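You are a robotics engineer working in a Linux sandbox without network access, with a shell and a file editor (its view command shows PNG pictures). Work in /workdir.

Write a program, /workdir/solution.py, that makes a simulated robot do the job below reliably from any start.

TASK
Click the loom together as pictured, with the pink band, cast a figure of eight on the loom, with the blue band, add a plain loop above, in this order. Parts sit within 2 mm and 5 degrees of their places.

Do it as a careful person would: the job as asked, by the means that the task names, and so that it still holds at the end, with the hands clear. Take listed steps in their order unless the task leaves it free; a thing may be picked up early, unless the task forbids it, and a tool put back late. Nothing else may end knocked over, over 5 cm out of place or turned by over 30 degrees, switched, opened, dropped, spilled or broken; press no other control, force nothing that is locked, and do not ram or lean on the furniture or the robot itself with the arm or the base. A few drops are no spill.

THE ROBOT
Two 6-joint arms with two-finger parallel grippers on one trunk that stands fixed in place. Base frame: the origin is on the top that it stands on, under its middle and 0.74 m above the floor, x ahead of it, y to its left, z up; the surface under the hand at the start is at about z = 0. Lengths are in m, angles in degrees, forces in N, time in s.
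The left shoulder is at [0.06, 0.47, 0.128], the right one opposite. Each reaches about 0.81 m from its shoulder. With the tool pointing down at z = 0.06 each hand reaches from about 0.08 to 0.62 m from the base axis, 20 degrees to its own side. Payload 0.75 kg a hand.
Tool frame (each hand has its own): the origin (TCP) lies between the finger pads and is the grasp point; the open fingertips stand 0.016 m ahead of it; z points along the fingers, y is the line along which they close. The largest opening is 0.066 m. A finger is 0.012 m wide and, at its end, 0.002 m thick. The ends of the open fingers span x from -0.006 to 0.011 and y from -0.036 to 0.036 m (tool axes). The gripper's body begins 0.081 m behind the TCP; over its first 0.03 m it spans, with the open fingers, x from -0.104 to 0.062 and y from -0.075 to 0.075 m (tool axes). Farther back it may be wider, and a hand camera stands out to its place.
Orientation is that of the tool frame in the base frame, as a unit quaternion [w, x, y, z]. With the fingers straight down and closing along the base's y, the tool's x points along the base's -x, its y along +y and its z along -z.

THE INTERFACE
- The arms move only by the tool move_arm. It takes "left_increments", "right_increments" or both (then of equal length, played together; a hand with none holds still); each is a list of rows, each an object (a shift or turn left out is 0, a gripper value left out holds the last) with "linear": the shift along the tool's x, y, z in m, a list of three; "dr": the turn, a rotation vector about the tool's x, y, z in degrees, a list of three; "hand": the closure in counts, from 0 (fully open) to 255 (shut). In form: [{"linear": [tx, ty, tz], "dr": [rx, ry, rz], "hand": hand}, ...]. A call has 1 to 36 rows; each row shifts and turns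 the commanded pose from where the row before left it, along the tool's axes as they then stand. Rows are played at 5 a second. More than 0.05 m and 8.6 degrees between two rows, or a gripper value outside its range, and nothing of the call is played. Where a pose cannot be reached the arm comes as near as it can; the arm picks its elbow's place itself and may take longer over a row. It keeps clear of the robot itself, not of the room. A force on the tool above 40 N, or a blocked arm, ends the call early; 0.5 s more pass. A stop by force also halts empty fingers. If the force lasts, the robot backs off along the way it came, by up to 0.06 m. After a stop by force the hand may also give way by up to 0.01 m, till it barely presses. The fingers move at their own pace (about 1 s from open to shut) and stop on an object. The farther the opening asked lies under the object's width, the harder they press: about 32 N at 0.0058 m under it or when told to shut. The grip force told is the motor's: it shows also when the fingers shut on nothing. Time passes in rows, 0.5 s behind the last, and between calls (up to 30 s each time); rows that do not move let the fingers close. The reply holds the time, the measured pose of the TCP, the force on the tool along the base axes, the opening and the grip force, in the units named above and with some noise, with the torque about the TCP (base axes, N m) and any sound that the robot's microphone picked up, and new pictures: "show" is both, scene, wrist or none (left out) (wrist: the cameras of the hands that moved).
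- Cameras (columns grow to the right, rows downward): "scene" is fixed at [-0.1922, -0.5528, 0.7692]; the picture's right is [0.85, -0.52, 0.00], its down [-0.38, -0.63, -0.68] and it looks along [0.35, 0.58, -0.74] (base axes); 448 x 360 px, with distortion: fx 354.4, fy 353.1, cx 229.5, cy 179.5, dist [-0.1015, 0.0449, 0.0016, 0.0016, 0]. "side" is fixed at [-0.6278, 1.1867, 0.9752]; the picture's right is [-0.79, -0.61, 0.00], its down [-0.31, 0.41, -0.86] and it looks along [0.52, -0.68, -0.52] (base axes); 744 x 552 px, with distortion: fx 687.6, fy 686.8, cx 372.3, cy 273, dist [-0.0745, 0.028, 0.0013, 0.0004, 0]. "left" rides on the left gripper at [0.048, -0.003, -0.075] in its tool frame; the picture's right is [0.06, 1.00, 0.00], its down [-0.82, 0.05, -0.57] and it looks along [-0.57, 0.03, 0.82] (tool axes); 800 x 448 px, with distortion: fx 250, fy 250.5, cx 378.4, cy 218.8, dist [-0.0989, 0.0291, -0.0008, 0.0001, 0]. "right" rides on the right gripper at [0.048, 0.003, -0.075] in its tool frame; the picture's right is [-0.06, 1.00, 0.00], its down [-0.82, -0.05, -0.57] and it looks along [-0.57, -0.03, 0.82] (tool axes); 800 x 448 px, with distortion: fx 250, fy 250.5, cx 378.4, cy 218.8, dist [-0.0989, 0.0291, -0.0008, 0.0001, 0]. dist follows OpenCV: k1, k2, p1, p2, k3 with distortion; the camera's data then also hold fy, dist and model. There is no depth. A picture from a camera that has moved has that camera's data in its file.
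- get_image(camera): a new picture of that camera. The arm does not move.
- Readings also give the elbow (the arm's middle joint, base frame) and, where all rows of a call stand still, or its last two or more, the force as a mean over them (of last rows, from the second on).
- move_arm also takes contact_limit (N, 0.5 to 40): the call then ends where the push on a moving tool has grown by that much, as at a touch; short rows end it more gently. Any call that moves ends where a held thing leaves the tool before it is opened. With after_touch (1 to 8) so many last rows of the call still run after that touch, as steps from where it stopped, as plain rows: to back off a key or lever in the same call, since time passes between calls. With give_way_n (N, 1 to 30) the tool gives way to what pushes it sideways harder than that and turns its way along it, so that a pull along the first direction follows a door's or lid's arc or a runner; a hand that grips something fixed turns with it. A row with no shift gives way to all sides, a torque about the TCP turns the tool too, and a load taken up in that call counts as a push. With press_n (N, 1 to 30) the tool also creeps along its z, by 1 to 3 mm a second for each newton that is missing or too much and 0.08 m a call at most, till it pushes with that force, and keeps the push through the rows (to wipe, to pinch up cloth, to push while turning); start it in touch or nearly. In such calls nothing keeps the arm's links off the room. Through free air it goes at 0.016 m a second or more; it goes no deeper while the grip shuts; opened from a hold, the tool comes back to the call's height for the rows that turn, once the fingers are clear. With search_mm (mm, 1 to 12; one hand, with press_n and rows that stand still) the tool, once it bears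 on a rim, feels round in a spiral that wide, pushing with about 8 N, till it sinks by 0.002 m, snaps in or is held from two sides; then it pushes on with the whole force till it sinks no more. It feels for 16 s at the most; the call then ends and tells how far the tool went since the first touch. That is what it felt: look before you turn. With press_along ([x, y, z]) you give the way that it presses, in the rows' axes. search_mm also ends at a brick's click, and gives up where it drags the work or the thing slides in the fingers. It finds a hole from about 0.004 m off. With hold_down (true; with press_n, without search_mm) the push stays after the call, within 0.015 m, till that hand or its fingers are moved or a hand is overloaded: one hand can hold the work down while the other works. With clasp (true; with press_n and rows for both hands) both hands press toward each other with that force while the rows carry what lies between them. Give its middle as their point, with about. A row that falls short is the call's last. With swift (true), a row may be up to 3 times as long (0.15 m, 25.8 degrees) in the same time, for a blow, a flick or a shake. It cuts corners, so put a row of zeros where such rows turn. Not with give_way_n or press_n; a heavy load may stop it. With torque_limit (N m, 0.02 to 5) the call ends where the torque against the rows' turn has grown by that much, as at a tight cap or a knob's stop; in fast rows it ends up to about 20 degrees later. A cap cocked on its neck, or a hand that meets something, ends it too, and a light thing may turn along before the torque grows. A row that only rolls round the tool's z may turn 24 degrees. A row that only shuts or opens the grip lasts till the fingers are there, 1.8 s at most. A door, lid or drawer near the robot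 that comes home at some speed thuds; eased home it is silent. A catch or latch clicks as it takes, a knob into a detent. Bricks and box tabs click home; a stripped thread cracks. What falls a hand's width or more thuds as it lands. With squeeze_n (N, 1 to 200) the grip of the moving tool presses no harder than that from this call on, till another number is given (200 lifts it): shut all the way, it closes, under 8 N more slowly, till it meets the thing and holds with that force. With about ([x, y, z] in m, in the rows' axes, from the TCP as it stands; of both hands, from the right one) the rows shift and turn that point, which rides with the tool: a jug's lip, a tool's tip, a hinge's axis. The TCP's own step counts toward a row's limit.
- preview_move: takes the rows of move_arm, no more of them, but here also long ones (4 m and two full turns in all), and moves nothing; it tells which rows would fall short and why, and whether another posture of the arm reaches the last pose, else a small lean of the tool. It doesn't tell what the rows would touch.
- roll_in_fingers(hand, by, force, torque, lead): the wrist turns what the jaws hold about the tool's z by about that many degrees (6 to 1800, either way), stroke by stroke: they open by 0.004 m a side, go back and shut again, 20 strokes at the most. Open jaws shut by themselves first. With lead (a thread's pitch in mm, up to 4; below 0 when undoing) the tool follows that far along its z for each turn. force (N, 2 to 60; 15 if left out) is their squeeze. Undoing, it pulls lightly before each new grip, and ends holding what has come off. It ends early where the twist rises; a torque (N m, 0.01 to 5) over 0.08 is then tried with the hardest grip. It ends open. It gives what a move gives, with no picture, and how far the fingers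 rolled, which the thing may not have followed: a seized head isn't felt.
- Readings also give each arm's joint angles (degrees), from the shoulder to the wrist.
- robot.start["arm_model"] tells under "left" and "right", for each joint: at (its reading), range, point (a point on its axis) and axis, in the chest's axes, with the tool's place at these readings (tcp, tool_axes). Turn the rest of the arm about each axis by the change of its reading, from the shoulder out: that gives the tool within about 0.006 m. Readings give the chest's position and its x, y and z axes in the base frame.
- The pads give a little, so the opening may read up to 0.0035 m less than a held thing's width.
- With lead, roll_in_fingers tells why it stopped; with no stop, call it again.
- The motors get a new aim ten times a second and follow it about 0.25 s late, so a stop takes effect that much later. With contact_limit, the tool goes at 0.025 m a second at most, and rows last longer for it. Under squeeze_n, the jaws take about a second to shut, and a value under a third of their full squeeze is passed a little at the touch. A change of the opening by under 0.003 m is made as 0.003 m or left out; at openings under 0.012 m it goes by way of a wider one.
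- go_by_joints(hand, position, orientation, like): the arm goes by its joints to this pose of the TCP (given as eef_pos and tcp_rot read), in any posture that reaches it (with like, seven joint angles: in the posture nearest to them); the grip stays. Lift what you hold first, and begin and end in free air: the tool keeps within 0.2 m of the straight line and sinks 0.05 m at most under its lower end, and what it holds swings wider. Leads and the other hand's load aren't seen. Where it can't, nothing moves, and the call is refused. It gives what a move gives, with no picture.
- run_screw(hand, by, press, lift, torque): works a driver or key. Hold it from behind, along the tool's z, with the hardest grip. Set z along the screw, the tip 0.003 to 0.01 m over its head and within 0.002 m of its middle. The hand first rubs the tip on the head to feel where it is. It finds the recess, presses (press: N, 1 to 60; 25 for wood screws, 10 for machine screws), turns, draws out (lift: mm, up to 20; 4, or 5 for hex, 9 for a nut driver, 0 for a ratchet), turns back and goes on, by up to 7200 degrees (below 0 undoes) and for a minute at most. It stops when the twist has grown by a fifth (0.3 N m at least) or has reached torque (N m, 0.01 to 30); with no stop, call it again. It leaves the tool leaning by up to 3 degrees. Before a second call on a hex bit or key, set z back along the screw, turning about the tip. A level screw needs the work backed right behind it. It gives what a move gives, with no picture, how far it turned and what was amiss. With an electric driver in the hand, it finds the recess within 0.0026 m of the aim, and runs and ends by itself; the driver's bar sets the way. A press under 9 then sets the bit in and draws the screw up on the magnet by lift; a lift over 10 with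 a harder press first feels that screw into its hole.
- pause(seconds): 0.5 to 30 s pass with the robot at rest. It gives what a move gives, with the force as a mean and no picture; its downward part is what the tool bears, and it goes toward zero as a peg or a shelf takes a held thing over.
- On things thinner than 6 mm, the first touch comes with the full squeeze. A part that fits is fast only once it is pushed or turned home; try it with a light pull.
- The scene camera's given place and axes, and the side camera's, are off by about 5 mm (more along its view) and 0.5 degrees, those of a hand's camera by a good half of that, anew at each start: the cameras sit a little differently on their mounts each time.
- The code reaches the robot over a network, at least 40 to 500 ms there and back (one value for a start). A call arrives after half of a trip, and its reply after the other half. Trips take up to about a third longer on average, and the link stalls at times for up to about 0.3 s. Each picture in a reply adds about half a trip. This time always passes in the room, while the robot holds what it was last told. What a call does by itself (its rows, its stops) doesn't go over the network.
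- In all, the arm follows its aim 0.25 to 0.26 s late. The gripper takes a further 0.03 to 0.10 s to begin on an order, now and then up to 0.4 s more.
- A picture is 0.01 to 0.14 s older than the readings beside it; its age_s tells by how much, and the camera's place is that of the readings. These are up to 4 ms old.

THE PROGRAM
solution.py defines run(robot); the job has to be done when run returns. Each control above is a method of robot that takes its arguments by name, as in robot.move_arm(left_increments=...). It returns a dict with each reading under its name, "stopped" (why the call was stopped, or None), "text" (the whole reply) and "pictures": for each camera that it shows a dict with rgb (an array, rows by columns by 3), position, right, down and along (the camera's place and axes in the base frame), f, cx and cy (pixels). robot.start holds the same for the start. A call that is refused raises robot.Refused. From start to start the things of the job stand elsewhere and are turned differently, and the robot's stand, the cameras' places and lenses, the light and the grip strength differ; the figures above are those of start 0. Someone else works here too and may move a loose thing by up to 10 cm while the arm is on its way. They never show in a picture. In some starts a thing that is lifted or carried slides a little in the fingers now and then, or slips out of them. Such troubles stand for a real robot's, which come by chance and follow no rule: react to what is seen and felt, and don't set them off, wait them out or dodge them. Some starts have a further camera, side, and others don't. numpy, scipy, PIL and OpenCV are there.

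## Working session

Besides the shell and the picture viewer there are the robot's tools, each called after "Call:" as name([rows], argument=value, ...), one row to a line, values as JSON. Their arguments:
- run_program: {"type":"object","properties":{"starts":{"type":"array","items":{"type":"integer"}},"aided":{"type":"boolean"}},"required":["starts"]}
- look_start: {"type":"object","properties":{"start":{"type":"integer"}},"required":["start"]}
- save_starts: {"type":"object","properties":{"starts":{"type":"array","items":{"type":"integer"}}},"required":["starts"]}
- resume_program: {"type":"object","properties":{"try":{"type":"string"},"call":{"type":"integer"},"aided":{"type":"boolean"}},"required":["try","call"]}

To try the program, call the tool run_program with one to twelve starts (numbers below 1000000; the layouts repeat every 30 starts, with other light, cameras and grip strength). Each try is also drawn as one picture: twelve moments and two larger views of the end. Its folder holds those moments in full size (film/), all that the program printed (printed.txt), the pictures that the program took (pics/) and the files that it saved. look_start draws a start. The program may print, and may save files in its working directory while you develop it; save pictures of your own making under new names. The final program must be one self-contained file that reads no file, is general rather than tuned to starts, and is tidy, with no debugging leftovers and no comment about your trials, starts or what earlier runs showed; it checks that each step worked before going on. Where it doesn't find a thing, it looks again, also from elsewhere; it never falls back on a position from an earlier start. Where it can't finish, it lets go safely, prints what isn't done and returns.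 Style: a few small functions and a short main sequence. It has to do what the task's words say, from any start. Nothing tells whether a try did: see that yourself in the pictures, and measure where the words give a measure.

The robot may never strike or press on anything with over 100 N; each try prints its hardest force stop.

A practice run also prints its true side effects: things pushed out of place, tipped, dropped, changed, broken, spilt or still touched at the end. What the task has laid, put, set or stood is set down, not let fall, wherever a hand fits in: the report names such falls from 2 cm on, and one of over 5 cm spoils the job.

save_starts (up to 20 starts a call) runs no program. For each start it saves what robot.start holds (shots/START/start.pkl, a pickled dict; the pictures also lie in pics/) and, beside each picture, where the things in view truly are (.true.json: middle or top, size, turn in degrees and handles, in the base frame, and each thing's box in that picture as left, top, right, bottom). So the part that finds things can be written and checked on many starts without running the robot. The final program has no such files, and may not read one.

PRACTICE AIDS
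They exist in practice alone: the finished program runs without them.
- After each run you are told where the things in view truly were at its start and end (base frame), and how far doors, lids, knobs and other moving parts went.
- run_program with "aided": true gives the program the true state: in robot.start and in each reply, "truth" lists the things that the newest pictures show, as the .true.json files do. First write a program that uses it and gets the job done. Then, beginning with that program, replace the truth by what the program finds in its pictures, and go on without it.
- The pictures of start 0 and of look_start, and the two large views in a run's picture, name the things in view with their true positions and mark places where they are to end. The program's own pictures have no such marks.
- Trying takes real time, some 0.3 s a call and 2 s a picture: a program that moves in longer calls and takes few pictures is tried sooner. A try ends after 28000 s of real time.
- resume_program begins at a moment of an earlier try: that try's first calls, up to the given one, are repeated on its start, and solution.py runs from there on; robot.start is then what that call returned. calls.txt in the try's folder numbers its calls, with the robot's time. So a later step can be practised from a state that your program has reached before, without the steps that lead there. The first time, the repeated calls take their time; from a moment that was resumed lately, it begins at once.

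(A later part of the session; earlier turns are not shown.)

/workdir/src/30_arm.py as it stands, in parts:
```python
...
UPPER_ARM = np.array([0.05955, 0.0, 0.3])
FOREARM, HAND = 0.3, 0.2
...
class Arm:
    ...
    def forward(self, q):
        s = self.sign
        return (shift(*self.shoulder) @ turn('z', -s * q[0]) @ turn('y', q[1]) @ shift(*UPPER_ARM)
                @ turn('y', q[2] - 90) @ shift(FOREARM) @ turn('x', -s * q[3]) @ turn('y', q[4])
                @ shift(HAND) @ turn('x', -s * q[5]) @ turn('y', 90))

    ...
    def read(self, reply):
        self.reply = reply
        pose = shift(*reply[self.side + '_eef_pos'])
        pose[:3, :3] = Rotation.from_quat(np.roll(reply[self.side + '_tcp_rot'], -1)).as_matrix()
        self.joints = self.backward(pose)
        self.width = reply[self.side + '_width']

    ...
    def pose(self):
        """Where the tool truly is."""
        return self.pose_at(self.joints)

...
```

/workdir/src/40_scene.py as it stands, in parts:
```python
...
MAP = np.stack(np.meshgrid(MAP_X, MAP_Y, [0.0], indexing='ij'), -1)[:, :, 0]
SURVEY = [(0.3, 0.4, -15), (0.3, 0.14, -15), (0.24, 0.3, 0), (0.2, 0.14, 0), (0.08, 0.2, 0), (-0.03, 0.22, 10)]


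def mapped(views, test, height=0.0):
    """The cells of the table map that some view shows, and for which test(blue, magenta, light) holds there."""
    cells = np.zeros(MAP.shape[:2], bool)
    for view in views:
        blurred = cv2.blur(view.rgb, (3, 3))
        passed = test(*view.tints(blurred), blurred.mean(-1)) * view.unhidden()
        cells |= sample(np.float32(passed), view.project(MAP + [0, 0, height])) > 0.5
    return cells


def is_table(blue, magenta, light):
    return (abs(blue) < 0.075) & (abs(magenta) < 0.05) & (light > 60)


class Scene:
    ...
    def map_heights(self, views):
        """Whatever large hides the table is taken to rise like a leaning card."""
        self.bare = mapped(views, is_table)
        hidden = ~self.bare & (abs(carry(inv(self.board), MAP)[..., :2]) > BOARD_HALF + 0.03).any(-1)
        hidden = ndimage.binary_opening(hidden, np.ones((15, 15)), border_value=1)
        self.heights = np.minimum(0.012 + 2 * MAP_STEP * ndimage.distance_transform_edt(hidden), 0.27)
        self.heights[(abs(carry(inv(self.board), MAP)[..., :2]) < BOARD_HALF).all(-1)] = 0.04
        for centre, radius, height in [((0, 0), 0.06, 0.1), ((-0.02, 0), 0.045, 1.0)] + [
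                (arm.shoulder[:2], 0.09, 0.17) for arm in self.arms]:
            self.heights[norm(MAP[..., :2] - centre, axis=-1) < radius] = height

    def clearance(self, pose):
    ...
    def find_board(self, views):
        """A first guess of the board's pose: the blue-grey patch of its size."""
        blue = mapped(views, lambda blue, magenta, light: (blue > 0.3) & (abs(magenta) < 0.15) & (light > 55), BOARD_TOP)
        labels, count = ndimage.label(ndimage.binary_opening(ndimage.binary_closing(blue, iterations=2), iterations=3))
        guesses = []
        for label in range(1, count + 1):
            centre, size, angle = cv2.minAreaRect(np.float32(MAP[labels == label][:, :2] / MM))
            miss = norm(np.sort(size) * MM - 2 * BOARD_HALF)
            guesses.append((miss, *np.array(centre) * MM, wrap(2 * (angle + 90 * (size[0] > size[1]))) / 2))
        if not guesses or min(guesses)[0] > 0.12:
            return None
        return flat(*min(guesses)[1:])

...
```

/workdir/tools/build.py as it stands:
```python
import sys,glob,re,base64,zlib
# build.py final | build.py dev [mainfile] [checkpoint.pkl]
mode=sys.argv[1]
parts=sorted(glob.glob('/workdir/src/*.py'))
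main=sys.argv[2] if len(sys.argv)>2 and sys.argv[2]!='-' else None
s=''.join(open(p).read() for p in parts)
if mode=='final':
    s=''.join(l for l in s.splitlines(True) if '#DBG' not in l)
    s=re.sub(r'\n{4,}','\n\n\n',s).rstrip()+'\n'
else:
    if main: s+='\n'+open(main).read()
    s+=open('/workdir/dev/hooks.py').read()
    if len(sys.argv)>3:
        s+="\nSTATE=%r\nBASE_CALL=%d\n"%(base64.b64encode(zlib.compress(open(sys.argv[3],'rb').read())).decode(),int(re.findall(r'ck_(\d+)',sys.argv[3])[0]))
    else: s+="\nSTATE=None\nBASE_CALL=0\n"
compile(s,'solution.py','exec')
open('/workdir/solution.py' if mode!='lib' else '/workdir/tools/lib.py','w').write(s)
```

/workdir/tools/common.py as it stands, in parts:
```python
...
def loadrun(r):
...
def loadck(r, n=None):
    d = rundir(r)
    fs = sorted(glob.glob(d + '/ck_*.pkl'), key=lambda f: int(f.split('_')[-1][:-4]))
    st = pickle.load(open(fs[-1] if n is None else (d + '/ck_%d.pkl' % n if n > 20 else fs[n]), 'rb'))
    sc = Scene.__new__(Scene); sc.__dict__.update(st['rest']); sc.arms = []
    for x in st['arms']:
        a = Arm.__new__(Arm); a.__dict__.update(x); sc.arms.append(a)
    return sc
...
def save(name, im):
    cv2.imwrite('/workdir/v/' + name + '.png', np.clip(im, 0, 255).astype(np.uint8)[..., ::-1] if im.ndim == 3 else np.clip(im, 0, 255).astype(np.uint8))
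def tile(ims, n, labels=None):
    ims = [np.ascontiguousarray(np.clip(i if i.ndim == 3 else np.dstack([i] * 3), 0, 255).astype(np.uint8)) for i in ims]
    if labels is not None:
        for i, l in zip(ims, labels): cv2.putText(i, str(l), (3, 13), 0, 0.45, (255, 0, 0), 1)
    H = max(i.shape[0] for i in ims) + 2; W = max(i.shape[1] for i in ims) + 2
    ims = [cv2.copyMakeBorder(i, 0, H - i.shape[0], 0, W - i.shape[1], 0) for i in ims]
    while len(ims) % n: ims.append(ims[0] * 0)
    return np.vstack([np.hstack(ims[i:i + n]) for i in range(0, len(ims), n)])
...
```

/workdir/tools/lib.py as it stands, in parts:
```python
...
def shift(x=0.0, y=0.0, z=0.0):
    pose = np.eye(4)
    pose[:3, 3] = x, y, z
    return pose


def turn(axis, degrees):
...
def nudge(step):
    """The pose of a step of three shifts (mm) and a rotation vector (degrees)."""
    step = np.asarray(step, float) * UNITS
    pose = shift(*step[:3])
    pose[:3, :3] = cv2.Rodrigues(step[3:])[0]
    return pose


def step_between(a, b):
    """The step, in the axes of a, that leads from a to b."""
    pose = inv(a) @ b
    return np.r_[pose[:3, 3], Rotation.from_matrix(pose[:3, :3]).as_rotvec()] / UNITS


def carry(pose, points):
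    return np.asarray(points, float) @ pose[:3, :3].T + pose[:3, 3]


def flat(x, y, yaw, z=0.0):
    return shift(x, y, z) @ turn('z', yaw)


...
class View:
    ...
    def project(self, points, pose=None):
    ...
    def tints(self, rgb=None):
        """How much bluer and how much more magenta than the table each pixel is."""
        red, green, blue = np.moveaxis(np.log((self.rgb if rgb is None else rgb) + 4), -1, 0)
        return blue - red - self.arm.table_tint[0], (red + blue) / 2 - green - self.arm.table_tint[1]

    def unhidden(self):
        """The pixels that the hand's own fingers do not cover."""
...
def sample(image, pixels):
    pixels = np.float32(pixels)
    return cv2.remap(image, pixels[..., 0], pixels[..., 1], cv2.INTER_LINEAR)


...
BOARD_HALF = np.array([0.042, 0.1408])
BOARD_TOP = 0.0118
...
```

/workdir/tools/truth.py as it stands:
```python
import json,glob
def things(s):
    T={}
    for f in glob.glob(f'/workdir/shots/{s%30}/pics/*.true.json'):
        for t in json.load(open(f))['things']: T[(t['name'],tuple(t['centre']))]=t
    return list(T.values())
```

```bash
cd /workdir && python3 tools/build.py lib && cat > tools/t14.py <<'EOF'
from common import *
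r=sys.argv[1]
log,V=loadrun(r); sc=loadck(r)
# mosaic of survey
acc=np.zeros((840//2,1400//2,3)); w=np.zeros(acc.shape[:2])
for n,v in V.items():
    if int(n[1:])>6: continue
    X,Y=np.meshgrid(np.arange(0.6,-0.24,-0.002)[:420],np.arange(0.7,-0.7,-0.002)[:700],indexing='ij'); P=np.stack([X,Y,X*0],-1)
    uv=v.project(P); m=sample(np.float32(v.unhidden()),uv); d=norm(P-v.pose[:3,3],axis=-1); ww=m/d**12
    acc+=sample(v.rgb,uv)*ww[...,None]; w+=ww
im=acc/(w[...,None]+1e-9)
h=cv2.resize(sc.heights[::-1,::-1]*900,(700,420),interpolation=cv2.INTER_NEAREST); b=cv2.resize(np.uint8(sc.bare[::-1,::-1]),(700,420),interpolation=cv2.INTER_NEAREST)
save('a',tile([im,np.dstack([h,h+b*90,h])],2))
S=[t for t in log['trace'] if t[0]=='settle']
for t in S: print(t[1],t[2],t[3])
EOF
python3 tools/t14.py 013
```

```text
0 [ 1.69 -2.42 -0.33] [-0.28  0.08 -0.04]
1 [-0.53  0.71 -1.45] [-0.17  0.11  0.09]
2 [ 0.67 -0.81 -0.45] [-0.04  0.   -0.03]
3 [ 0.38 -0.29 -0.45] [-0.17  0.1  -0.15]
0 [-0.47 -0.29 -1.54] [ 0.22 -0.42  0.18]
1 [ 0.22 -0.16 -2.39] [ 0.22 -0.07 -0.26]
2 [ 0.41 -0.68  0.58] [-0.21  0.29  0.18]
3 [-0.61  0.06 -0.25] [-0.23  0.06 -0.04]
4 [-0.13 -0.46 -0.25] [-0.34  0.18 -0.04]
0 [-0.92  0.98 -0.83] [-0.11  0.29  0.38]
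1 [ 0.78 -1.48  0.48] [ 0.28 -0.1   0.05]
2 [ 1.04 -0.06 -0.25] [-0.03  0.22 -0.11]
3 [-0.45  0.05 -0.38] [ 0.13  0.2  -0.11]
0 [-1.5  -0.54 -2.86] [-0.    0.92  0.39]
1 [ 0.29  1.56 -6.03] [-0.44  0.43 -0.26]
2 [ 0.67  0.34 -1.27] [-0.1  -0.13 -0.39]
3 [ 0.3  -0.1   1.28] [ 0.04  0.07 -0.08]
4 [-0.72  0.98 -1.9 ] [-0.05  0.1  -0.05]
5 [ 0.7  -0.05  0.42] [-0.11 -0.12  0.06]
6 [ 0.7  -0.15  0.62] [-0.11 -0.13  0.06]
7 [-1.04  0.13 -0.57] [0.21 0.28 0.07]
0 [-1.3   1.44 -1.67] [-0.53 -0.05 -0.53]
1 [-0.26 -0.38 -1.63] [ 0.07 -0.07  0.04]
2 [ 0.08 -0.56 -0.31] [-0.13 -0.23  0.15]
0 [-0.27  1.72  1.44] [-0.08 -0.12  0.03]
1 [-1.35  0.89 -0.51] [0.17 0.13 0.14]
2 [-0.04  0.39 -0.52] [0.06 0.19 0.14]
0 [0.39 1.2  1.52] [-0.08 -0.04  0.4 ]
1 [ 0.19  0.6  -0.4 ] [0.02 0.   0.06]
2 [ 0.03 -1.26  0.04] [0.03 0.51 0.15]
3 [ 0.46 -0.47  0.13] [-0.08  0.2   0.15]
4 [0.58 0.5  0.2 ] [0.02 0.   0.16]
5 [-0.47 -0.96  0.24] [0.04 0.51 0.14]
6 [-0.13  0.42  0.54] [-0.08  0.2  -0.06]
```

View /workdir/v/a.png

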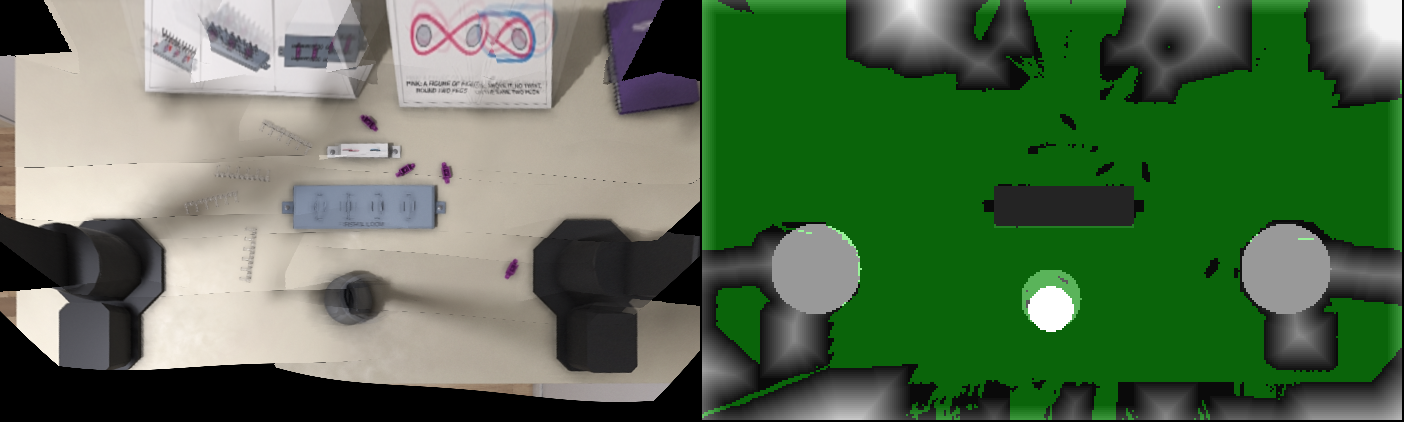

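```bash
cd /workdir && python3 - <<'EOF'
s=open('src/40_scene.py').read()
old=s[s.index('def mapped('):s.index('def is_table')]
new='''def mapped(views, test, height=0.0):
    """For each cell of the table map, the share of its views in which test(blue, magenta, light) holds."""
    votes, weights = np.zeros(MAP.shape[:2]), np.full(MAP.shape[:2], 1e-9)
    for view in views:
        blurred, pixels = cv2.blur(view.rgb, (3, 3)), view.project(MAP + [0, 0, height])
        weight = sample(np.float32(view.unhidden()), pixels) / norm(MAP - view.pose[:3, 3], axis=-1) ** 4
        votes += weight * sample(np.float32(test(*view.tints(blurred), blurred.mean(-1))), pixels)
        weights += weight
    return votes / weights


'''
s=s.replace(old,new)
s=s.replace("self.bare = mapped(views, is_table)","self.bare = mapped(views, is_table) > 0.7")
s=s.replace("& (light > 55), BOARD_TOP)","& (light > 55), BOARD_TOP) > 0.4")
s=s.replace("hidden = ~self.bare & (abs(carry(inv(self.board), MAP)[..., :2]) > BOARD_HALF + 0.03).any(-1)","hidden = ~self.bare & (carry(inv(self.board), MAP)[..., 0] > 0.1)")
s=s.replace("border_value=1)","border_value=0)")
s=s.replace('''        for centre, radius, height in [((0, 0), 0.06, 0.1), ((-0.02, 0), 0.045, 1.0)] + [
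                (arm.shoulder[:2], 0.09, 0.17) for arm in self.arms]:
            self.heights[norm(MAP[..., :2] - centre, axis=-1) < radius] = height
''','''        for x, y, radius, height in FIXTURES:
            self.heights[np.hypot(MAP[..., 0] - x, abs(MAP[..., 1]) - y) < radius] = height
''')
s=s.replace("SURVEY = [","""# The robot's own feet, shoulders and mast, as upright cylinders: x, y to both sides, radius, height.
FIXTURES = [(0.06, 0.47, 0.105, 0.06), (-0.08, 0.47, 0.09, 0.09), (0.06, 0.47, 0.06, 0.2),
            (0.0, 0.0, 0.06, 0.1), (-0.02, 0.0, 0.045, 1.0)]
SURVEY = [""")
open('src/40_scene.py','w').write(s)
EOF
python3 tools/build.py dev dev/m4.py
```

```text
(no output)
```

Call:
run_program(starts=[1,3,9,12,14,17,21,25], aided=true)

```text
start 1: the program ran to its end; ended at 364 s after 173 calls; force stops 0; side effects: none; picture: runs/014_start1/film.png
truly, at the start (base frame, m): cross piece middle [0.207, -0.308, 0.005], turned 66.0 degrees; cross piece middle [0.272, -0.407, 0.005], turned -111.0 degrees; cross piece middle [0.301, -0.509, 0.005], turned -59.0 degrees; cross piece middle [0.023, -0.247, 0.005], turned 26.0 degrees; peg bar middle [0.132, 0.087, 0.004], turned -156.0 degrees; peg bar middle [0.317, 0.18, 0.004], turned 170.0 degrees; peg bar middle [0.108, -0.13, 0.004], turned -57.0 degrees; peg bar middle [0.331, 0.072, 0.004], turned 157.0 degrees; loom board middle [0.235, -0.13, 0.009], turned -90.0 degrees; cast-on chart middle [0.499, -0.35, 0.089], turned -90.0 degrees; notebook middle [0.535, -0.69, 0.007], turned -82.0 degrees
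truly, at the end (base frame, m): cross piece middle [0.207, -0.308, 0.005], turned 66.0 degrees; cross piece middle [0.272, -0.407, 0.005], turned -111.0 degrees; cross piece middle [0.301, -0.509, 0.005], turned -59.0 degrees; cross piece middle [0.023, -0.247, 0.005], turned 26.0 degrees; peg bar middle [0.132, 0.087, 0.004], turned -156.0 degrees; peg bar middle [0.317, 0.18, 0.004], turned 170.0 degrees; peg bar middle [0.108, -0.13, 0.004], turned -57.0 degrees; peg bar middle [0.331, 0.072, 0.004], turned 157.0 degrees; loom board middle [0.235, -0.13, 0.009], turned -90.0 degrees; cast-on chart middle [0.499, -0.35, 0.089], turned -90.0 degrees; notebook middle [0.535, -0.69, 0.007], turned -82.0 degrees
calib 25 25 28 181.4 [-1.25 -0.61  0.3  -0.25  3.83 -2.93  0.6  -0.11 -2.5   0.1   0.    0.08  1.11 -0.23 -0.25 -1.02 -0.86  0.18 -3.15  0.58  3.7   0.03 -0.11  0.05  1.13  7.99  3.24]
calib 25 25 28 105.6 [-1.29 -0.46  0.03 -0.1   3.95 -3.06  0.52  0.15 -2.48  0.24  0.1   0.15  1.07 -0.34 -0.08 -0.98 -0.97  0.18 -3.42  0.72  3.73  0.11 -0.05  0.08  1.01  7.46  3.14]
calib 25 25 28 89.4 [-1.25 -0.51  0.13 -0.11  3.91 -2.96  0.47  0.14 -2.46  0.23  0.11  0.15  1.12 -0.36 -0.06 -0.98 -0.99  0.17 -3.42  0.73  3.74  0.11 -0.06  0.08  0.67  7.6   3.2 ]
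checkpoint prepared call 66 t 144.6
[ 234.8  -126.83    0.  ] 0.9082423763548843
cpu 7

start 3: the program ran to its end; ended at 384 s after 159 calls; force stops 0; side effects: none; picture: runs/014_start3/film.png
truly, at the start (base frame, m): cross piece middle [0.365, -0.222, 0.005], turned -135.0 degrees; cross piece middle [0.441, -0.213, 0.005], turned -27.0 degrees; cross piece middle [0.063, -0.197, 0.005], turned -14.0 degrees; cross piece middle [0.403, -0.315, 0.005], turned 155.0 degrees; peg bar middle [0.353, 0.03, 0.004], turned 128.0 degrees; peg bar middle [0.17, 0.121, 0.004], turned -58.0 degrees; peg bar middle [0.35, 0.182, 0.004], turned 92.0 degrees; peg bar middle [0.124, -0.074, 0.004], turned 177.0 degrees; loom board middle [0.285, -0.13, 0.009], turned -90.0 degrees; cast-on chart middle [0.549, -0.35, 0.089], turned -90.0 degrees; leaflet middle [0.61, 0.037, 0.133], turned -89.0 degrees
truly, at the end (base frame, m): cross piece middle [0.365, -0.222, 0.005], turned -135.0 degrees; cross piece middle [0.441, -0.213, 0.005], turned -27.0 degrees; cross piece middle [0.063, -0.197, 0.005], turned -14.0 degrees; cross piece middle [0.403, -0.315, 0.005], turned 155.0 degrees; peg bar middle [0.353, 0.03, 0.004], turned 128.0 degrees; peg bar middle [0.17, 0.121, 0.004], turned -58.0 degrees; peg bar middle [0.35, 0.182, 0.004], turned 92.0 degrees; peg bar middle [0.124, -0.074, 0.004], turned 177.0 degrees; pink band middle [0.395, -0.104, 0.015]; loom board middle [0.285, -0.13, 0.009], turned -90.0 degrees; cast-on chart middle [0.549, -0.35, 0.089], turned -90.0 degrees
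calib 28 26 28 189.4 [-0.89 -0.33  0.5   1.25 -1.3  -0.04 -1.06  3.57  6.45  0.02  0.45  0.05  0.33  0.02 -0.58 -1.75 -0.68  2.5   0.2  -4.53  1.82 -0.13 -0.04 -0.21 14.1  -3.67 -0.01]
calib 28 26 28 142.1 [-0.94 -0.24  0.38  1.3  -1.32 -0.19 -1.04  3.57  6.4   0.04  0.44  0.05  0.25  0.01 -0.57 -1.77 -0.68  2.5   0.2  -4.54  1.82 -0.13 -0.04 -0.21 14.62 -4.02 -0.08]
calib 28 26 28 118.4 [-0.94 -0.24  0.39  1.29 -1.34 -0.17 -1.04  3.56  6.4   0.04  0.43  0.04  0.25 -0.01 -0.55 -1.77 -0.7   2.49  0.19 -4.52  1.84 -0.12 -0.04 -0.21 14.6  -4.06 -0.08]
checkpoint prepared call 66 t 163.0
[ 292.6  -130.06    0.  ] -0.0757550057907359
skip peg bar (0.124, -0.074, 0.004) 0 False 0.10400000000000001
cpu 7

start 9: the program ran to its end; ended at 370 s after 164 calls; force stops 0; side effects: none; picture: runs/014_start9/film.png
truly, at the start (base frame, m): cross piece middle [0.13, -0.055, 0.005], turned 71.0 degrees; cross piece middle [0.272, -0.155, 0.005], turned -75.0 degrees; cross piece middle [0.214, -0.207, 0.005], turned -4.0 degrees; cross piece middle [0.182, -0.333, 0.005], turned 38.0 degrees; peg bar middle [0.146, 0.069, 0.004], turned -86.0 degrees; peg bar middle [0.361, 0.374, 0.004], turned -80.0 degrees; peg bar middle [0.362, 0.087, 0.004], turned 87.0 degrees; peg bar middle [0.155, 0.278, 0.004], turned -1.0 degrees; loom board middle [0.285, 0.07, 0.009], turned -90.0 degrees; cast-on chart middle [0.549, -0.15, 0.089], turned -90.0 degrees; leaflet middle [0.566, 0.294, 0.133], turned -85.0 degrees
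truly, at the end (base frame, m): cross piece middle [0.13, -0.055, 0.005], turned 71.0 degrees; cross piece middle [0.272, -0.155, 0.005], turned -75.0 degrees; cross piece middle [0.214, -0.207, 0.005], turned -4.0 degrees; cross piece middle [0.182, -0.333, 0.005], turned 38.0 degrees; peg bar middle [0.146, 0.069, 0.004], turned -86.0 degrees; peg bar middle [0.361, 0.374, 0.004], turned -80.0 degrees; peg bar middle [0.362, 0.087, 0.004], turned 87.0 degrees; peg bar middle [0.155, 0.278, 0.004], turned -1.0 degrees; loom board middle [0.285, 0.07, 0.009], turned -90.0 degrees; leaflet middle [0.566, 0.294, 0.133], turned -85.0 degrees; notebook middle [0.585, -0.49, 0.007], turned -82.0 degrees; cast-on chart middle [0.549, -0.15, 0.089], turned -90.0 degrees
   [call 28 t=55.7] stopped in row 6 (right hand): the arm was blocked (upper arm on something outside); the commanded pose is now the measured one []
calib 23 26 28 167.9 [-0.14 -0.21 -0.45  0.65  0.73  0.38  0.64  1.34  2.73 -0.03  0.04 -0.05 -0.33 -0.6   0.4  -1.49  1.86 -2.15 -2.88 -1.13 -1.09  0.05 -0.08 -0.07  0.57 -9.55 -0.35]
calib 23 26 28 143.3 [-0.17 -0.22 -0.42  0.62  0.72  0.29  0.56  1.48  2.79 -0.    0.1  -0.13 -0.37 -0.53  0.29 -1.44  1.92 -2.25 -3.31 -1.2  -1.08  0.05 -0.12 -0.09  0.88 -9.31 -0.33]
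calib 23 26 28 117.1 [-0.15 -0.22 -0.42  0.6   0.71  0.29  0.55  1.47  2.8  -0.01  0.1  -0.13 -0.37 -0.55  0.33 -1.43  1.9  -2.22 -3.32 -1.2  -1.1   0.06 -0.11 -0.09  0.84 -9.36 -0.36]
checkpoint prepared call 66 t 150.2
[284.84  66.64   0.  ] -0.358661890200723
skip cross piece (0.13, -0.055, 0.005) 0 True -0.6314446623559291
cpu 7

start 12: the program ran to its end; ended at 335 s after 159 calls; force stops 0; side effects: none; picture: runs/014_start12/film.png
truly, at the start (base frame, m): cross piece middle [0.206, 0.004, 0.005], turned 58.0 degrees; cross piece middle [0.186, -0.378, 0.005], turned -145.0 degrees; cross piece middle [0.416, -0.206, 0.005], turned 84.0 degrees; cross piece middle [0.112, -0.136, 0.005], turned -131.0 degrees; peg bar middle [0.077, 0.181, 0.004], turned -108.0 degrees; peg bar middle [0.384, 0.067, 0.004], turned -18.0 degrees; peg bar middle [0.446, -0.061, 0.004], turned -101.0 degrees; peg bar middle [0.414, 0.281, 0.004], turned -51.0 degrees; loom board middle [0.285, -0.03, 0.009], turned -90.0 degrees; leaflet middle [0.592, 0.209, 0.133], turned -87.0 degrees; cast-on chart middle [0.549, -0.25, 0.089], turned -90.0 degrees
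truly, at the end (base frame, m): cross piece middle [0.206, 0.004, 0.005], turned 58.0 degrees; cross piece middle [0.186, -0.378, 0.005], turned -145.0 degrees; cross piece middle [0.416, -0.206, 0.005], turned 84.0 degrees; cross piece middle [0.112, -0.136, 0.005], turned -131.0 degrees; peg bar middle [0.077, 0.181, 0.004], turned -108.0 degrees; peg bar middle [0.384, 0.067, 0.004], turned -18.0 degrees; peg bar middle [0.446, -0.061, 0.004], turned -101.0 degrees; peg bar middle [0.414, 0.281, 0.004], turned -51.0 degrees; pink band middle [0.395, -0.004, 0.015]; loom board middle [0.285, -0.03, 0.009], turned -90.0 degrees; blue band middle [0.395, -0.056, 0.015]; cast-on chart middle [0.551, -0.252, 0.089], turned -91.0 degrees; leaflet middle [0.592, 0.209, 0.133], turned -87.0 degrees
calib 27 27 28 290.5 [-1.04 -1.11  0.87  1.64  0.38  0.46  1.25  3.1   5.16 -0.13  0.11  0.   -1.18 -0.68  0.26  3.18  0.12 -2.58  1.07 -0.88  2.37  0.1  -0.03  0.09 -3.38  3.95  0.07]
calib 27 27 28 165.9 [-1.33 -0.57  0.36  1.71  0.37  0.08  1.13  5.35  4.99 -0.16  0.29  0.01 -1.59 -0.58  0.09  3.22  0.16 -3.17  1.62 -0.67  2.49  0.24 -0.3   0.14 -0.47  3.05  0.07]
calib 27 27 28 140.8 [-1.34 -0.59  0.38  1.71  0.37  0.13  1.14  5.36  4.99 -0.17  0.3   0.01 -1.57 -0.57  0.07  3.19  0.16 -3.21  1.62 -0.68  2.5   0.24 -0.3   0.13 -0.47  3.19  0.13]
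checkpoint prepared call 66 t 142.6
[289.53 -28.81   0.  ] 0.13291787909443675
trouble a place is out of reach
Traceback (most recent call last):
  File "solution.py", line 621, in run
    try: _run(SPY)
         ~~~~^^^^^
  File "solution.py", line 580, in run
    sc.park(a)
    ~~~~~~~^^^
  File "solution.py", line 428, in park
    arm.move(shift(z=0.15 - arm.pose[2, 3]) @ arm.pose)
    ~~~~~~~~^^^^^^^^^^^^^^^^^^^^^^^^^^^^^^^^^^^^^^^^^^^
  File "solution.py", line 357, in move
    self.follow(self.line_to(goal, stride), **options)
                ~~~~~~~~~~~~^^^^^^^^^^^^^^
  File "solution.py", line 314, in line_to
    raise Trouble('a place is out of reach')
<run_path>.Trouble: a place is out of reach
CRASH
cpu 7

start 14: the program ran to its end; ended at 280 s after 140 calls; force stops 0; side effects: none; picture: runs/014_start14/film.png
truly, at the start (base frame, m): cross piece middle [0.183, -0.298, 0.005], turned -114.0 degrees; cross piece middle [0.181, -0.39, 0.005], turned 98.0 degrees; cross piece middle [0.315, -0.347, 0.005], turned -9.0 degrees; cross piece middle [0.149, 0.005, 0.005], turned 56.0 degrees; peg bar middle [0.231, 0.132, 0.004], turned 176.0 degrees; peg bar middle [0.1, 0.146, 0.004], turned 156.0 degrees; peg bar middle [0.416, 0.001, 0.004], turned -89.0 degrees; peg bar middle [0.309, 0.275, 0.004], turned -139.0 degrees; loom board middle [0.235, -0.08, 0.009], turned -90.0 degrees; cast-on chart middle [0.499, -0.3, 0.089], turned -90.0 degrees; leaflet middle [0.568, 0.078, 0.133], turned -89.0 degrees
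truly, at the end (base frame, m): cross piece middle [0.183, -0.298, 0.005], turned -114.0 degrees; cross piece middle [0.181, -0.39, 0.005], turned 98.0 degrees; cross piece middle [0.315, -0.347, 0.005], turned -9.0 degrees; cross piece middle [0.144, 0.067, 0.005], turned 57.0 degrees; peg bar middle [0.231, 0.132, 0.004], turned 176.0 degrees; peg bar middle [0.1, 0.146, 0.004], turned 156.0 degrees; peg bar middle [0.416, 0.001, 0.004], turned -89.0 degrees; peg bar middle [0.309, 0.275, 0.004], turned -139.0 degrees; loom board middle [0.235, -0.08, 0.009], turned -90.0 degrees; cast-on chart middle [0.499, -0.3, 0.089], turned -90.0 degrees; notebook middle [0.535, -0.64, 0.007], turned -82.0 degrees
calib 26 25 28 434.8 [-1.72 -1.01  0.82  1.82  1.6  -1.   -0.54  0.95  1.03 -0.06 -0.01  0.05 -0.65 -0.18  0.34  1.97 -1.94  0.27  0.67  0.89  3.07 -0.07  0.05  0.03  2.5  15.01  0.66]
calib 26 25 28 185.3 [-1.98 -1.12  1.24  2.29  1.6  -1.21 -0.84  1.96  1.04 -0.29  0.05  0.17 -0.57 -0.49  0.18  2.16 -1.69  0.12  0.79  0.89  6.85 -0.4   0.24  0.08  2.77 16.45  0.78]
calib 26 25 28 149.0 [-1.96 -1.19  1.35  2.32  1.55 -1.05 -0.83  1.98  1.09 -0.3   0.06  0.17 -0.52 -0.54  0.24  2.14 -1.73 -0.    0.8   0.88  6.85 -0.4   0.24  0.08  2.39 16.63  0.93]
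checkpoint prepared call 66 t 132.5
[238.39 -77.37   0.  ] 0.925706594009721
skip peg bar (0.309, 0.275, 0.004) 180 False 0.114
skip peg bar (0.416, 0.001, 0.004) 0 False 0.03292049510704055
skip peg bar (0.416, 0.001, 0.004) 180 True 0.114
skip cross piece (0.181, -0.39, 0.005) 0 True -0.062
cpu 7

start 17: the program ran to its end; ended at 343 s after 170 calls; force stops 0; side effects: none; picture: runs/014_start17/film.png
truly, at the start (base frame, m): cross piece middle [0.071, 0.085, 0.005], turned 94.0 degrees; cross piece middle [0.219, -0.256, 0.005], turned -50.0 degrees; cross piece middle [0.031, -0.282, 0.005], turned -73.0 degrees; cross piece middle [0.196, -0.378, 0.005], turned -141.0 degrees; peg bar middle [0.132, 0.283, 0.004], turned 33.0 degrees; peg bar middle [-0.116, 0.087, 0.004], turned 135.0 degrees; peg bar middle [0.302, 0.151, 0.004], turned 79.0 degrees; peg bar middle [0.274, 0.042, 0.004], turned 169.0 degrees; pink band middle [0.245, -0.054, 0.015]; loom board middle [0.135, -0.08, 0.009], turned -90.0 degrees; blue band middle [0.245, -0.106, 0.015]; leaflet middle [0.453, 0.086, 0.133], turned -92.0 degrees; cast-on chart middle [0.399, -0.3, 0.089], turned -90.0 degrees
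truly, at the end (base frame, m): cross piece middle [0.071, 0.085, 0.005], turned 94.0 degrees; cross piece middle [0.219, -0.256, 0.005], turned -50.0 degrees; cross piece middle [0.031, -0.282, 0.005], turned -73.0 degrees; cross piece middle [0.196, -0.378, 0.005], turned -141.0 degrees; peg bar middle [0.132, 0.283, 0.004], turned 33.0 degrees; peg bar middle [-0.116, 0.087, 0.004], turned 135.0 degrees; peg bar middle [0.302, 0.151, 0.004], turned 79.0 degrees; peg bar middle [0.274, 0.042, 0.004], turned 169.0 degrees; pink band middle [0.245, -0.054, 0.015]; loom board middle [0.135, -0.08, 0.009], turned -90.0 degrees; cast-on chart middle [0.399, -0.3, 0.089], turned -90.0 degrees; notebook middle [0.435, -0.64, 0.007], turned -82.0 degrees
calib 24 22 28 121.3 [-0.58 -0.92  0.82  1.21 -0.14  0.53  0.86 -1.04 -0.24 -0.11 -0.1  -0.18 -0.42 -0.37 -0.11  0.68 -0.18 -1.93 -0.12  2.8  -1.93 -0.23 -0.2   0.06  0.1  -0.71  1.58]
calib 24 22 28 115.6 [-0.58 -0.92  0.83  1.23 -0.14  0.55  0.87 -1.04 -0.24 -0.11 -0.1  -0.18 -0.41 -0.38 -0.1   0.68 -0.18 -1.93 -0.12  2.8  -1.93 -0.23 -0.2   0.06  0.   -0.7   1.59]
calib 24 22 28 99.4 [-0.57 -0.95  0.87  1.22 -0.18  0.54  0.87 -1.04 -0.23 -0.1  -0.11 -0.18 -0.4  -0.38 -0.1   0.69 -0.17 -1.91 -0.13  2.8  -1.93 -0.23 -0.2   0.06 -0.04 -0.66  1.58]
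checkpoint prepared call 66 t 138.5
[136.66 -78.68   0.  ] 0.1123981288994543
cpu 7

start 21: the program ran to its end; ended at 369 s after 150 calls; force stops 0; side effects: none; picture: runs/014_start21/film.png
truly, at the start (base frame, m): cross piece middle [0.276, -0.155, 0.005], turned 154.0 degrees; cross piece middle [0.337, -0.155, 0.005], turned -150.0 degrees; cross piece middle [0.411, -0.266, 0.005], turned 61.0 degrees; cross piece middle [0.165, -0.117, 0.005], turned -140.0 degrees; peg bar middle [0.107, 0.163, 0.004], turned -101.0 degrees; peg bar middle [0.316, 0.347, 0.004], turned -82.0 degrees; peg bar middle [0.386, 0.251, 0.004], turned 115.0 degrees; peg bar middle [0.193, 0.063, 0.004], turned -58.0 degrees; loom board middle [0.285, 0.07, 0.009], turned -90.0 degrees; leaflet middle [0.61, 0.274, 0.133], turned -87.0 degrees; cast-on chart middle [0.549, -0.15, 0.089], turned -90.0 degrees
truly, at the end (base frame, m): cross piece middle [0.276, -0.155, 0.005], turned 154.0 degrees; cross piece middle [0.337, -0.155, 0.005], turned -150.0 degrees; cross piece middle [0.411, -0.266, 0.005], turned 61.0 degrees; cross piece middle [0.165, -0.117, 0.005], turned -140.0 degrees; peg bar middle [0.107, 0.163, 0.004], turned -101.0 degrees; peg bar middle [0.316, 0.347, 0.004], turned -82.0 degrees; peg bar middle [0.386, 0.251, 0.004], turned 115.0 degrees; peg bar middle [0.193, 0.063, 0.004], turned -58.0 degrees; loom board middle [0.285, 0.07, 0.009], turned -90.0 degrees; notebook middle [0.585, -0.49, 0.007], turned -82.0 degrees; leaflet middle [0.61, 0.274, 0.133], turned -87.0 degrees
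   [call 28 t=58.4] stopped in row 7 (right hand): the arm was blocked (upper arm on something outside); the commanded pose is now the measured one []
calib 28 26 28 149.2 [ 0.1   0.02 -0.42 -1.7   1.34  0.75  0.53  1.   -5.7  -0.28  0.06  0.01  0.52  0.28 -0.08 -2.36 -0.08 -0.32  1.44  0.12  1.43  0.06 -0.01 -0.03  9.81  6.48  0.37]
calib 28 26 28 129.1 [ 0.08 -0.03 -0.46 -1.7   1.38  0.68  0.46  0.62 -4.96 -0.42  0.09  0.    0.48  0.29 -0.1  -2.36 -0.03 -0.36  1.53  0.19  1.45  0.09 -0.08 -0.05 10.12  6.27  0.35]
calib 28 26 28 109.9 [ 0.08 -0.07 -0.41 -1.7   1.35  0.69  0.47  0.61 -4.94 -0.42  0.09  0.    0.49  0.3  -0.12 -2.35 -0.02 -0.37  1.52  0.2   1.45  0.09 -0.08 -0.05 10.03  6.38  0.35]
checkpoint prepared call 66 t 158.6
[286.03  70.38   0.  ] 0.34880484137962625
skip cross piece (0.276, -0.155, 0.005) 0 False 0.10400000000000001
cpu 7

start 25: the program ran to its end; ended at 323 s after 151 calls; force stops 0; side effects: none; picture: runs/014_start25/film.png
truly, at the start (base frame, m): cross piece middle [0.378, -0.111, 0.005], turned -178.0 degrees; cross piece middle [0.215, -0.188, 0.005], turned 54.0 degrees; cross piece middle [0.42, 0.141, 0.005], turned -180.0 degrees; cross piece middle [0.343, -0.214, 0.005], turned -160.0 degrees; peg bar middle [0.398, 0.266, 0.004], turned 92.0 degrees; peg bar middle [0.34, 0.145, 0.006], turned 83.0 degrees; peg bar middle [0.076, 0.142, 0.004], turned 10.0 degrees; peg bar middle [0.277, 0.257, 0.004], turned -102.0 degrees; loom board middle [0.235, 0.02, 0.009], turned -90.0 degrees; cast-on chart middle [0.499, -0.2, 0.089], turned -90.0 degrees; leaflet middle [0.563, 0.21, 0.133], turned -91.0 degrees
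truly, at the end (base frame, m): cross piece middle [0.378, -0.111, 0.005], turned -178.0 degrees; cross piece middle [0.215, -0.188, 0.005], turned 54.0 degrees; cross piece middle [0.42, 0.141, 0.005], turned -180.0 degrees; cross piece middle [0.343, -0.214, 0.005], turned -160.0 degrees; peg bar middle [0.398, 0.266, 0.004], turned 92.0 degrees; peg bar middle [0.34, 0.145, 0.006], turned 83.0 degrees; peg bar middle [0.076, 0.142, 0.004], turned 10.0 degrees; peg bar middle [0.277, 0.257, 0.004], turned -102.0 degrees; pink band middle [0.345, 0.046, 0.015]; loom board middle [0.235, 0.02, 0.009], turned -90.0 degrees; notebook middle [0.535, -0.54, 0.007], turned -82.0 degrees; cast-on chart middle [0.499, -0.2, 0.089], turned -90.0 degrees; leaflet middle [0.563, 0.21, 0.133], turned -91.0 degrees
calib 24 26 28 197.5 [-2.72 -0.94  0.43  4.09  1.49 -1.42 -0.71  0.57  6.22 -0.32  0.4   0.13 -1.76 -0.59 -0.02  4.31 -0.13 -1.31 -0.34  0.13 -0.8  -0.01  0.02  0.22 -5.2  15.79 -1.95]
calib 24 26 28 186.7 [-2.69 -0.97  0.48  4.11  1.48 -1.41 -0.7   0.57  6.22 -0.32  0.4   0.13 -1.73 -0.59 -0.01  4.33 -0.12 -1.26 -0.36  0.13 -0.79 -0.01  0.02  0.22 -5.62 15.87 -1.97]
calib 24 26 28 158.6 [-2.61 -1.01  0.52  4.1   1.48 -1.34 -0.71  0.57  6.25 -0.33  0.41  0.13 -1.67 -0.63  0.04  4.33 -0.12 -1.21 -0.37  0.13 -0.78 -0.02  0.02  0.22 -6.2  15.85 -1.97]
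checkpoint prepared call 66 t 144.6
[238.62  21.48   0.  ] 0.32339501400333753
skip peg bar (0.076, 0.142, 0.004) 0 False 0.10400000000000001
cpu 7
```

```bash
cd /workdir && python3 tools/build.py lib && cat > tools/t15.py <<'EOF'
from common import *
from truth import things
def frames(a,q):
    s=a.sign; F=[]; T=shift(*a.shoulder)@turn('z',-s*q[0]); F.append((T,T[:3,2]*-s))
    T=T@turn('y',q[1]); F.append((T,T[:3,1])); T=T@shift(*UPPER_ARM)@turn('y',q[2]-90); F.append((T,T[:3,1]))
    T=T@shift(FOREARM)@turn('x',-s*q[3]); F.append((T,T[:3,0]*-s)); T=T@turn('y',q[4]); F.append((T,T[:3,1]))
    T=T@shift(HAND)@turn('x',-s*q[5]); F.append((T,T[:3,0]*-s)); return F
def torque(a,q):
    F=frames(a,q); P=a.forward(q)
    ms=[(1,0.8,carry(F[1][0],[0.02,0,0.206])),(2,0.32,carry(F[2][0],[0.106,0,0])),(3,0.41,carry(F[3][0],[-0.05,0,0])),(4,0.12,carry(F[4][0],[0.047,0,0.01])),(5,0.6,carry(P,[-0.01,0,-0.09]))]
    return np.array([sum(np.cross(p-F[j][0][:3,3],[0,0,-9.81*m])@F[j][1] for k,m,p in ms if k>=j) for j in range(6)])
runs=['013_start0']+['014_start%d'%i for i in (1,3,9,12,14,17,21,25)]
for r in runs:
    log,V=loadrun(r); sc=loadck(r); s=int(r.split('start')[1])
    tb=[t for t in things(s) if t['name']=='loom board'][0]['centre']
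    S=[(V[n],own,seen,w) for n,own,seen,w in log['extra']['sights']]
    tq={v.name:torque(v.arm,v.joints) for v,*_ in S}
    M0={v.arm.side:v.arm.mount for v,*_ in S}
    print(r)
    for label,sag,fix in (('plain',1e-4,0),('sag',1,0),('sag fixed',1,1)):
        doubt=np.r_[np.tile([2.5]*6+[3,3,5,.3,.3,.3]+list(sag*np.array([1e-4,0.5,0.5,1,1,1e-4])),2),[30,30,10] if not fix else [0.2,0.2,0.05]]
        def f(x):
            B=flat(tb[0],tb[1],0)@nudge([x[36],x[37],0,0,0,x[38]]); out=[x/doubt]; Ms={k:M0[k]@nudge(x[18*(k=='right'):][6:12]) for k in M0}
            for v,own,seen,w in S:
                p=x[18*(v.arm.side=='right'):]; m=Ms[v.arm.side]
                out.append(w@step_between(seen,m if own else inv(B)@v.arm.forward(v.joints+p[:6]+p[12:18]*tq[v.name])@m))
            return np.concatenate(out)
        fit=least_squares(f,np.zeros(39),loss='soft_l1',x_scale=doubt,max_nfev=15); x=fit.x
        print('  %-9s %.0f'%(label,fit.cost),x[36:],'L',x[:6],x[13:17],'R',x[18:24],x[31:35])
EOF
time python3 tools/t15.py
```

```text
013_start0
  plain     100 [0.8  3.89 0.05] L [ 0.99 -0.15  0.34 -3.83  0.15 -0.32] [ 0. -0.  0.  0.] R [-1.44  0.19 -0.6   3.01  1.35 -1.28] [ 0. -0.  0.  0.]
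  sag       88 [-0.18  3.85 -0.  ] L [ 1.08 -0.45  1.3  -3.78  0.23 -0.31] [ 0.04 -0.3   0.39  0.3 ] R [-1.36 -0.1   0.34  3.1   1.37 -1.17] [ 0.04 -0.26  0.29  0.46]
  sag fixed 99 [-0.    1.12 -0.03] L [ 1.14  0.2   0.63 -3.76  0.37 -0.28] [ 0.01 -0.28  0.02  0.39] R [-1.5  -0.79  0.82  3.08  1.23 -1.31] [ 0.08 -0.23  0.73  0.49]
014_start1
  plain     108 [-99.61  51.97   0.21] L [-0.52 -1.11  1.08  1.26 -0.28  0.7 ] [ 0.  0. -0.  0.] R [-0.2  -0.36 -0.13  0.72 -0.17 -1.83] [ 0. -0.  0. -0.]
  sag       89 [-98.12  51.21   0.13] L [-0.64 -1.48  1.8   1.36 -0.05  0.46] [ 0.09 -0.3   0.59  0.21] R [-0.42 -0.41  1.01  0.67 -0.09 -1.93] [ 0.   -0.36  0.21  0.38]
  sag fixed 1797 [-0.07  0.07 -0.01] L [-7.15 13.22 -8.98 -2.25 -0.5  -5.44] [-0.81 -1.14 -0.13  0.06] R [-17.    -3.78   1.88  -2.93  -0.72 -17.33] [ 0.39 -0.07  0.2  -0.28]
014_start3
  plain     113 [ 7.63 -0.07 -0.08] L [-0.94 -0.24  0.38  1.29 -1.34 -0.18] [ 0. -0.  0.  0.] R [ 0.25 -0.01 -0.55 -1.77 -0.7   2.49] [-0. -0.  0.  0.]
  sag       99 [8.09 1.79 0.12] L [-1.07 -1.32  1.71  1.34 -1.38 -0.13] [ 0.1  -0.25  0.26  0.16] R [ 0.33  0.64  0.03 -1.75 -0.6   2.36] [-0.07 -0.32 -0.17  0.24]
  sag fixed 128 [3.   0.04 0.03] L [-0.6  -1.43  1.48  1.46 -1.36  0.22] [ 0.1  -0.15  0.25  0.06] R [ 0.78 -0.49  0.7  -1.68 -0.69  2.88] [ 0.02 -0.24  0.15  0.4 ]
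014_start9
  plain     115 [-0.16 -3.35 -0.36] L [-0.16 -0.22 -0.42  0.6   0.71  0.28] [ 0. -0.  0. -0.] R [-0.37 -0.55  0.33 -1.42  1.9  -2.22] [ 0. -0.  0.  0.]
  sag       105 [-0.56 -4.5  -0.52] L [-0.04  0.01  0.18  0.61  0.79  0.23] [-0.02 -0.26  0.02  0.01] R [-0.39 -1.21  0.67 -1.37  1.83 -2.09] [0.06 0.01 0.39 0.11]
  sag fixed 119 [-0.04 -0.62 -0.04] L [-0.38 -0.72  1.36  0.67  0.68  0.32] [ 0.03 -0.43  0.3   0.27] R [-0.28 -0.23  0.65 -1.45  1.95 -2.48] [ 0.01 -0.28  0.01  0.79]
014_start12
  plain     136 [4.57 1.18 0.13] L [-1.34 -0.58  0.38  1.71  0.38  0.12] [ 0. -0.  0. -0.] R [-1.58 -0.56  0.06  3.19  0.16 -3.22] [ 0. -0.  0. -0.]
  sag       121 [2.67 1.97 0.25] L [-1.25 -1.24  1.89  1.84  0.4   0.26] [ 0.06 -0.36  0.41 -0.13] R [-1.32 -0.78  1.06  3.13  0.28 -3.09] [ 0.04 -0.31  0.54 -0.88]
  sag fixed 125 [0.06 0.05 0.01] L [-0.92 -1.07  1.78  1.85  0.42  0.36] [ 0.05 -0.37  0.32 -0.1 ] R [-1.15 -1.5   1.76  3.19  0.16 -2.7 ] [ 0.08 -0.32  0.7  -0.64]
014_start14
  plain     145 [3.37 2.66 0.92] L [-1.96 -1.2   1.36  2.32  1.55 -1.06] [ 0.  0.  0. -0.] R [-0.52 -0.54  0.24  2.14 -1.73  0.01] [ 0. -0.  0. -0.]
  sag       124 [0.49 3.05 1.06] L [-1.7  -2.33  1.95  2.35  1.39 -0.7 ] [ 0.11 -0.02  0.5   0.17] R [-0.16 -0.98  1.52  2.2  -1.64  0.19] [ 0.06 -0.36  0.52  0.14]
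  sag fixed 145 [0.02 0.17 0.63] L [-1.53 -1.55  1.6   2.27  1.52 -0.94] [ 0.06 -0.13  0.17  0.24] R [-0.29 -1.77  2.06  2.22 -1.76  0.47] [ 0.12 -0.33  0.7   0.3 ]
014_start17
  plain     97 [1.67 1.3  0.11] L [-0.57 -0.94  0.86  1.22 -0.17  0.54] [ 0.  0.  0. -0.] R [-0.4  -0.38 -0.1   0.69 -0.17 -1.92] [ 0. -0.  0. -0.]
  sag       83 [1.73 1.37 0.13] L [-0.63 -1.41  1.81  1.36 -0.04  0.48] [ 0.07 -0.3   0.38  0.2 ] R [-0.4  -0.38  0.96  0.69 -0.08 -1.93] [ 0.   -0.36  0.23  0.4 ]
  sag fixed 89 [0.19 0.11 0.05] L [-0.46 -1.14  1.63  1.41  0.01  0.55] [ 0.06 -0.32  0.35  0.22] R [-0.22 -0.83  1.24  0.76 -0.12 -1.69] [ 0.04 -0.34  0.33  0.53]
014_start21
  plain     107 [1.04 0.39 0.35] L [ 0.08 -0.07 -0.41 -1.7   1.35  0.68] [-0. -0.  0.  0.] R [ 0.48  0.3  -0.13 -2.34 -0.02 -0.37] [0. 0. 0. 0.]
  sag       99 [ 1.17 -1.06  0.16] L [ 0.16  0.35  0.31 -1.69  1.45  0.56] [-0.03 -0.34 -0.12  0.23] R [ 0.42 -0.28  0.47 -2.33 -0.05 -0.26] [ 0.06 -0.1   0.35  0.55]
  sag fixed 103 [ 0.02 -0.13  0.08] L [ 0.22  0.03  0.6  -1.7   1.39  0.53] [-0.01 -0.34  0.07  0.25] R [ 0.56 -0.21  0.44 -2.28 -0.02 -0.07] [ 0.06 -0.12  0.36  0.59]
014_start25
  plain     155 [3.62 1.48 0.32] L [-2.61 -1.01  0.52  4.1   1.47 -1.35] [ 0. -0.  0.  0.] R [-1.67 -0.63  0.04  4.33 -0.12 -1.21] [ 0. -0.  0. -0.]
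  sag       135 [0.93 2.19 0.4 ] L [-2.42 -1.94  2.1   4.26  1.47 -1.16] [ 0.11 -0.37  0.35  0.1 ] R [-1.34 -1.1   1.05  4.33 -0.01 -0.99] [ 0.07 -0.29  0.53 -0.54]
  sag fixed 139 [0.02 0.03 0.05] L [-2.2  -1.48  1.71  4.22  1.53 -1.27] [ 0.08 -0.37  0.15  0.12] R [-1.35 -1.72  1.51  4.41 -0.08 -0.66] [ 0.11 -0.27  0.67 -0.45]
real	1m4.809s
user	1m34.087s
sys	0m0.872s
```

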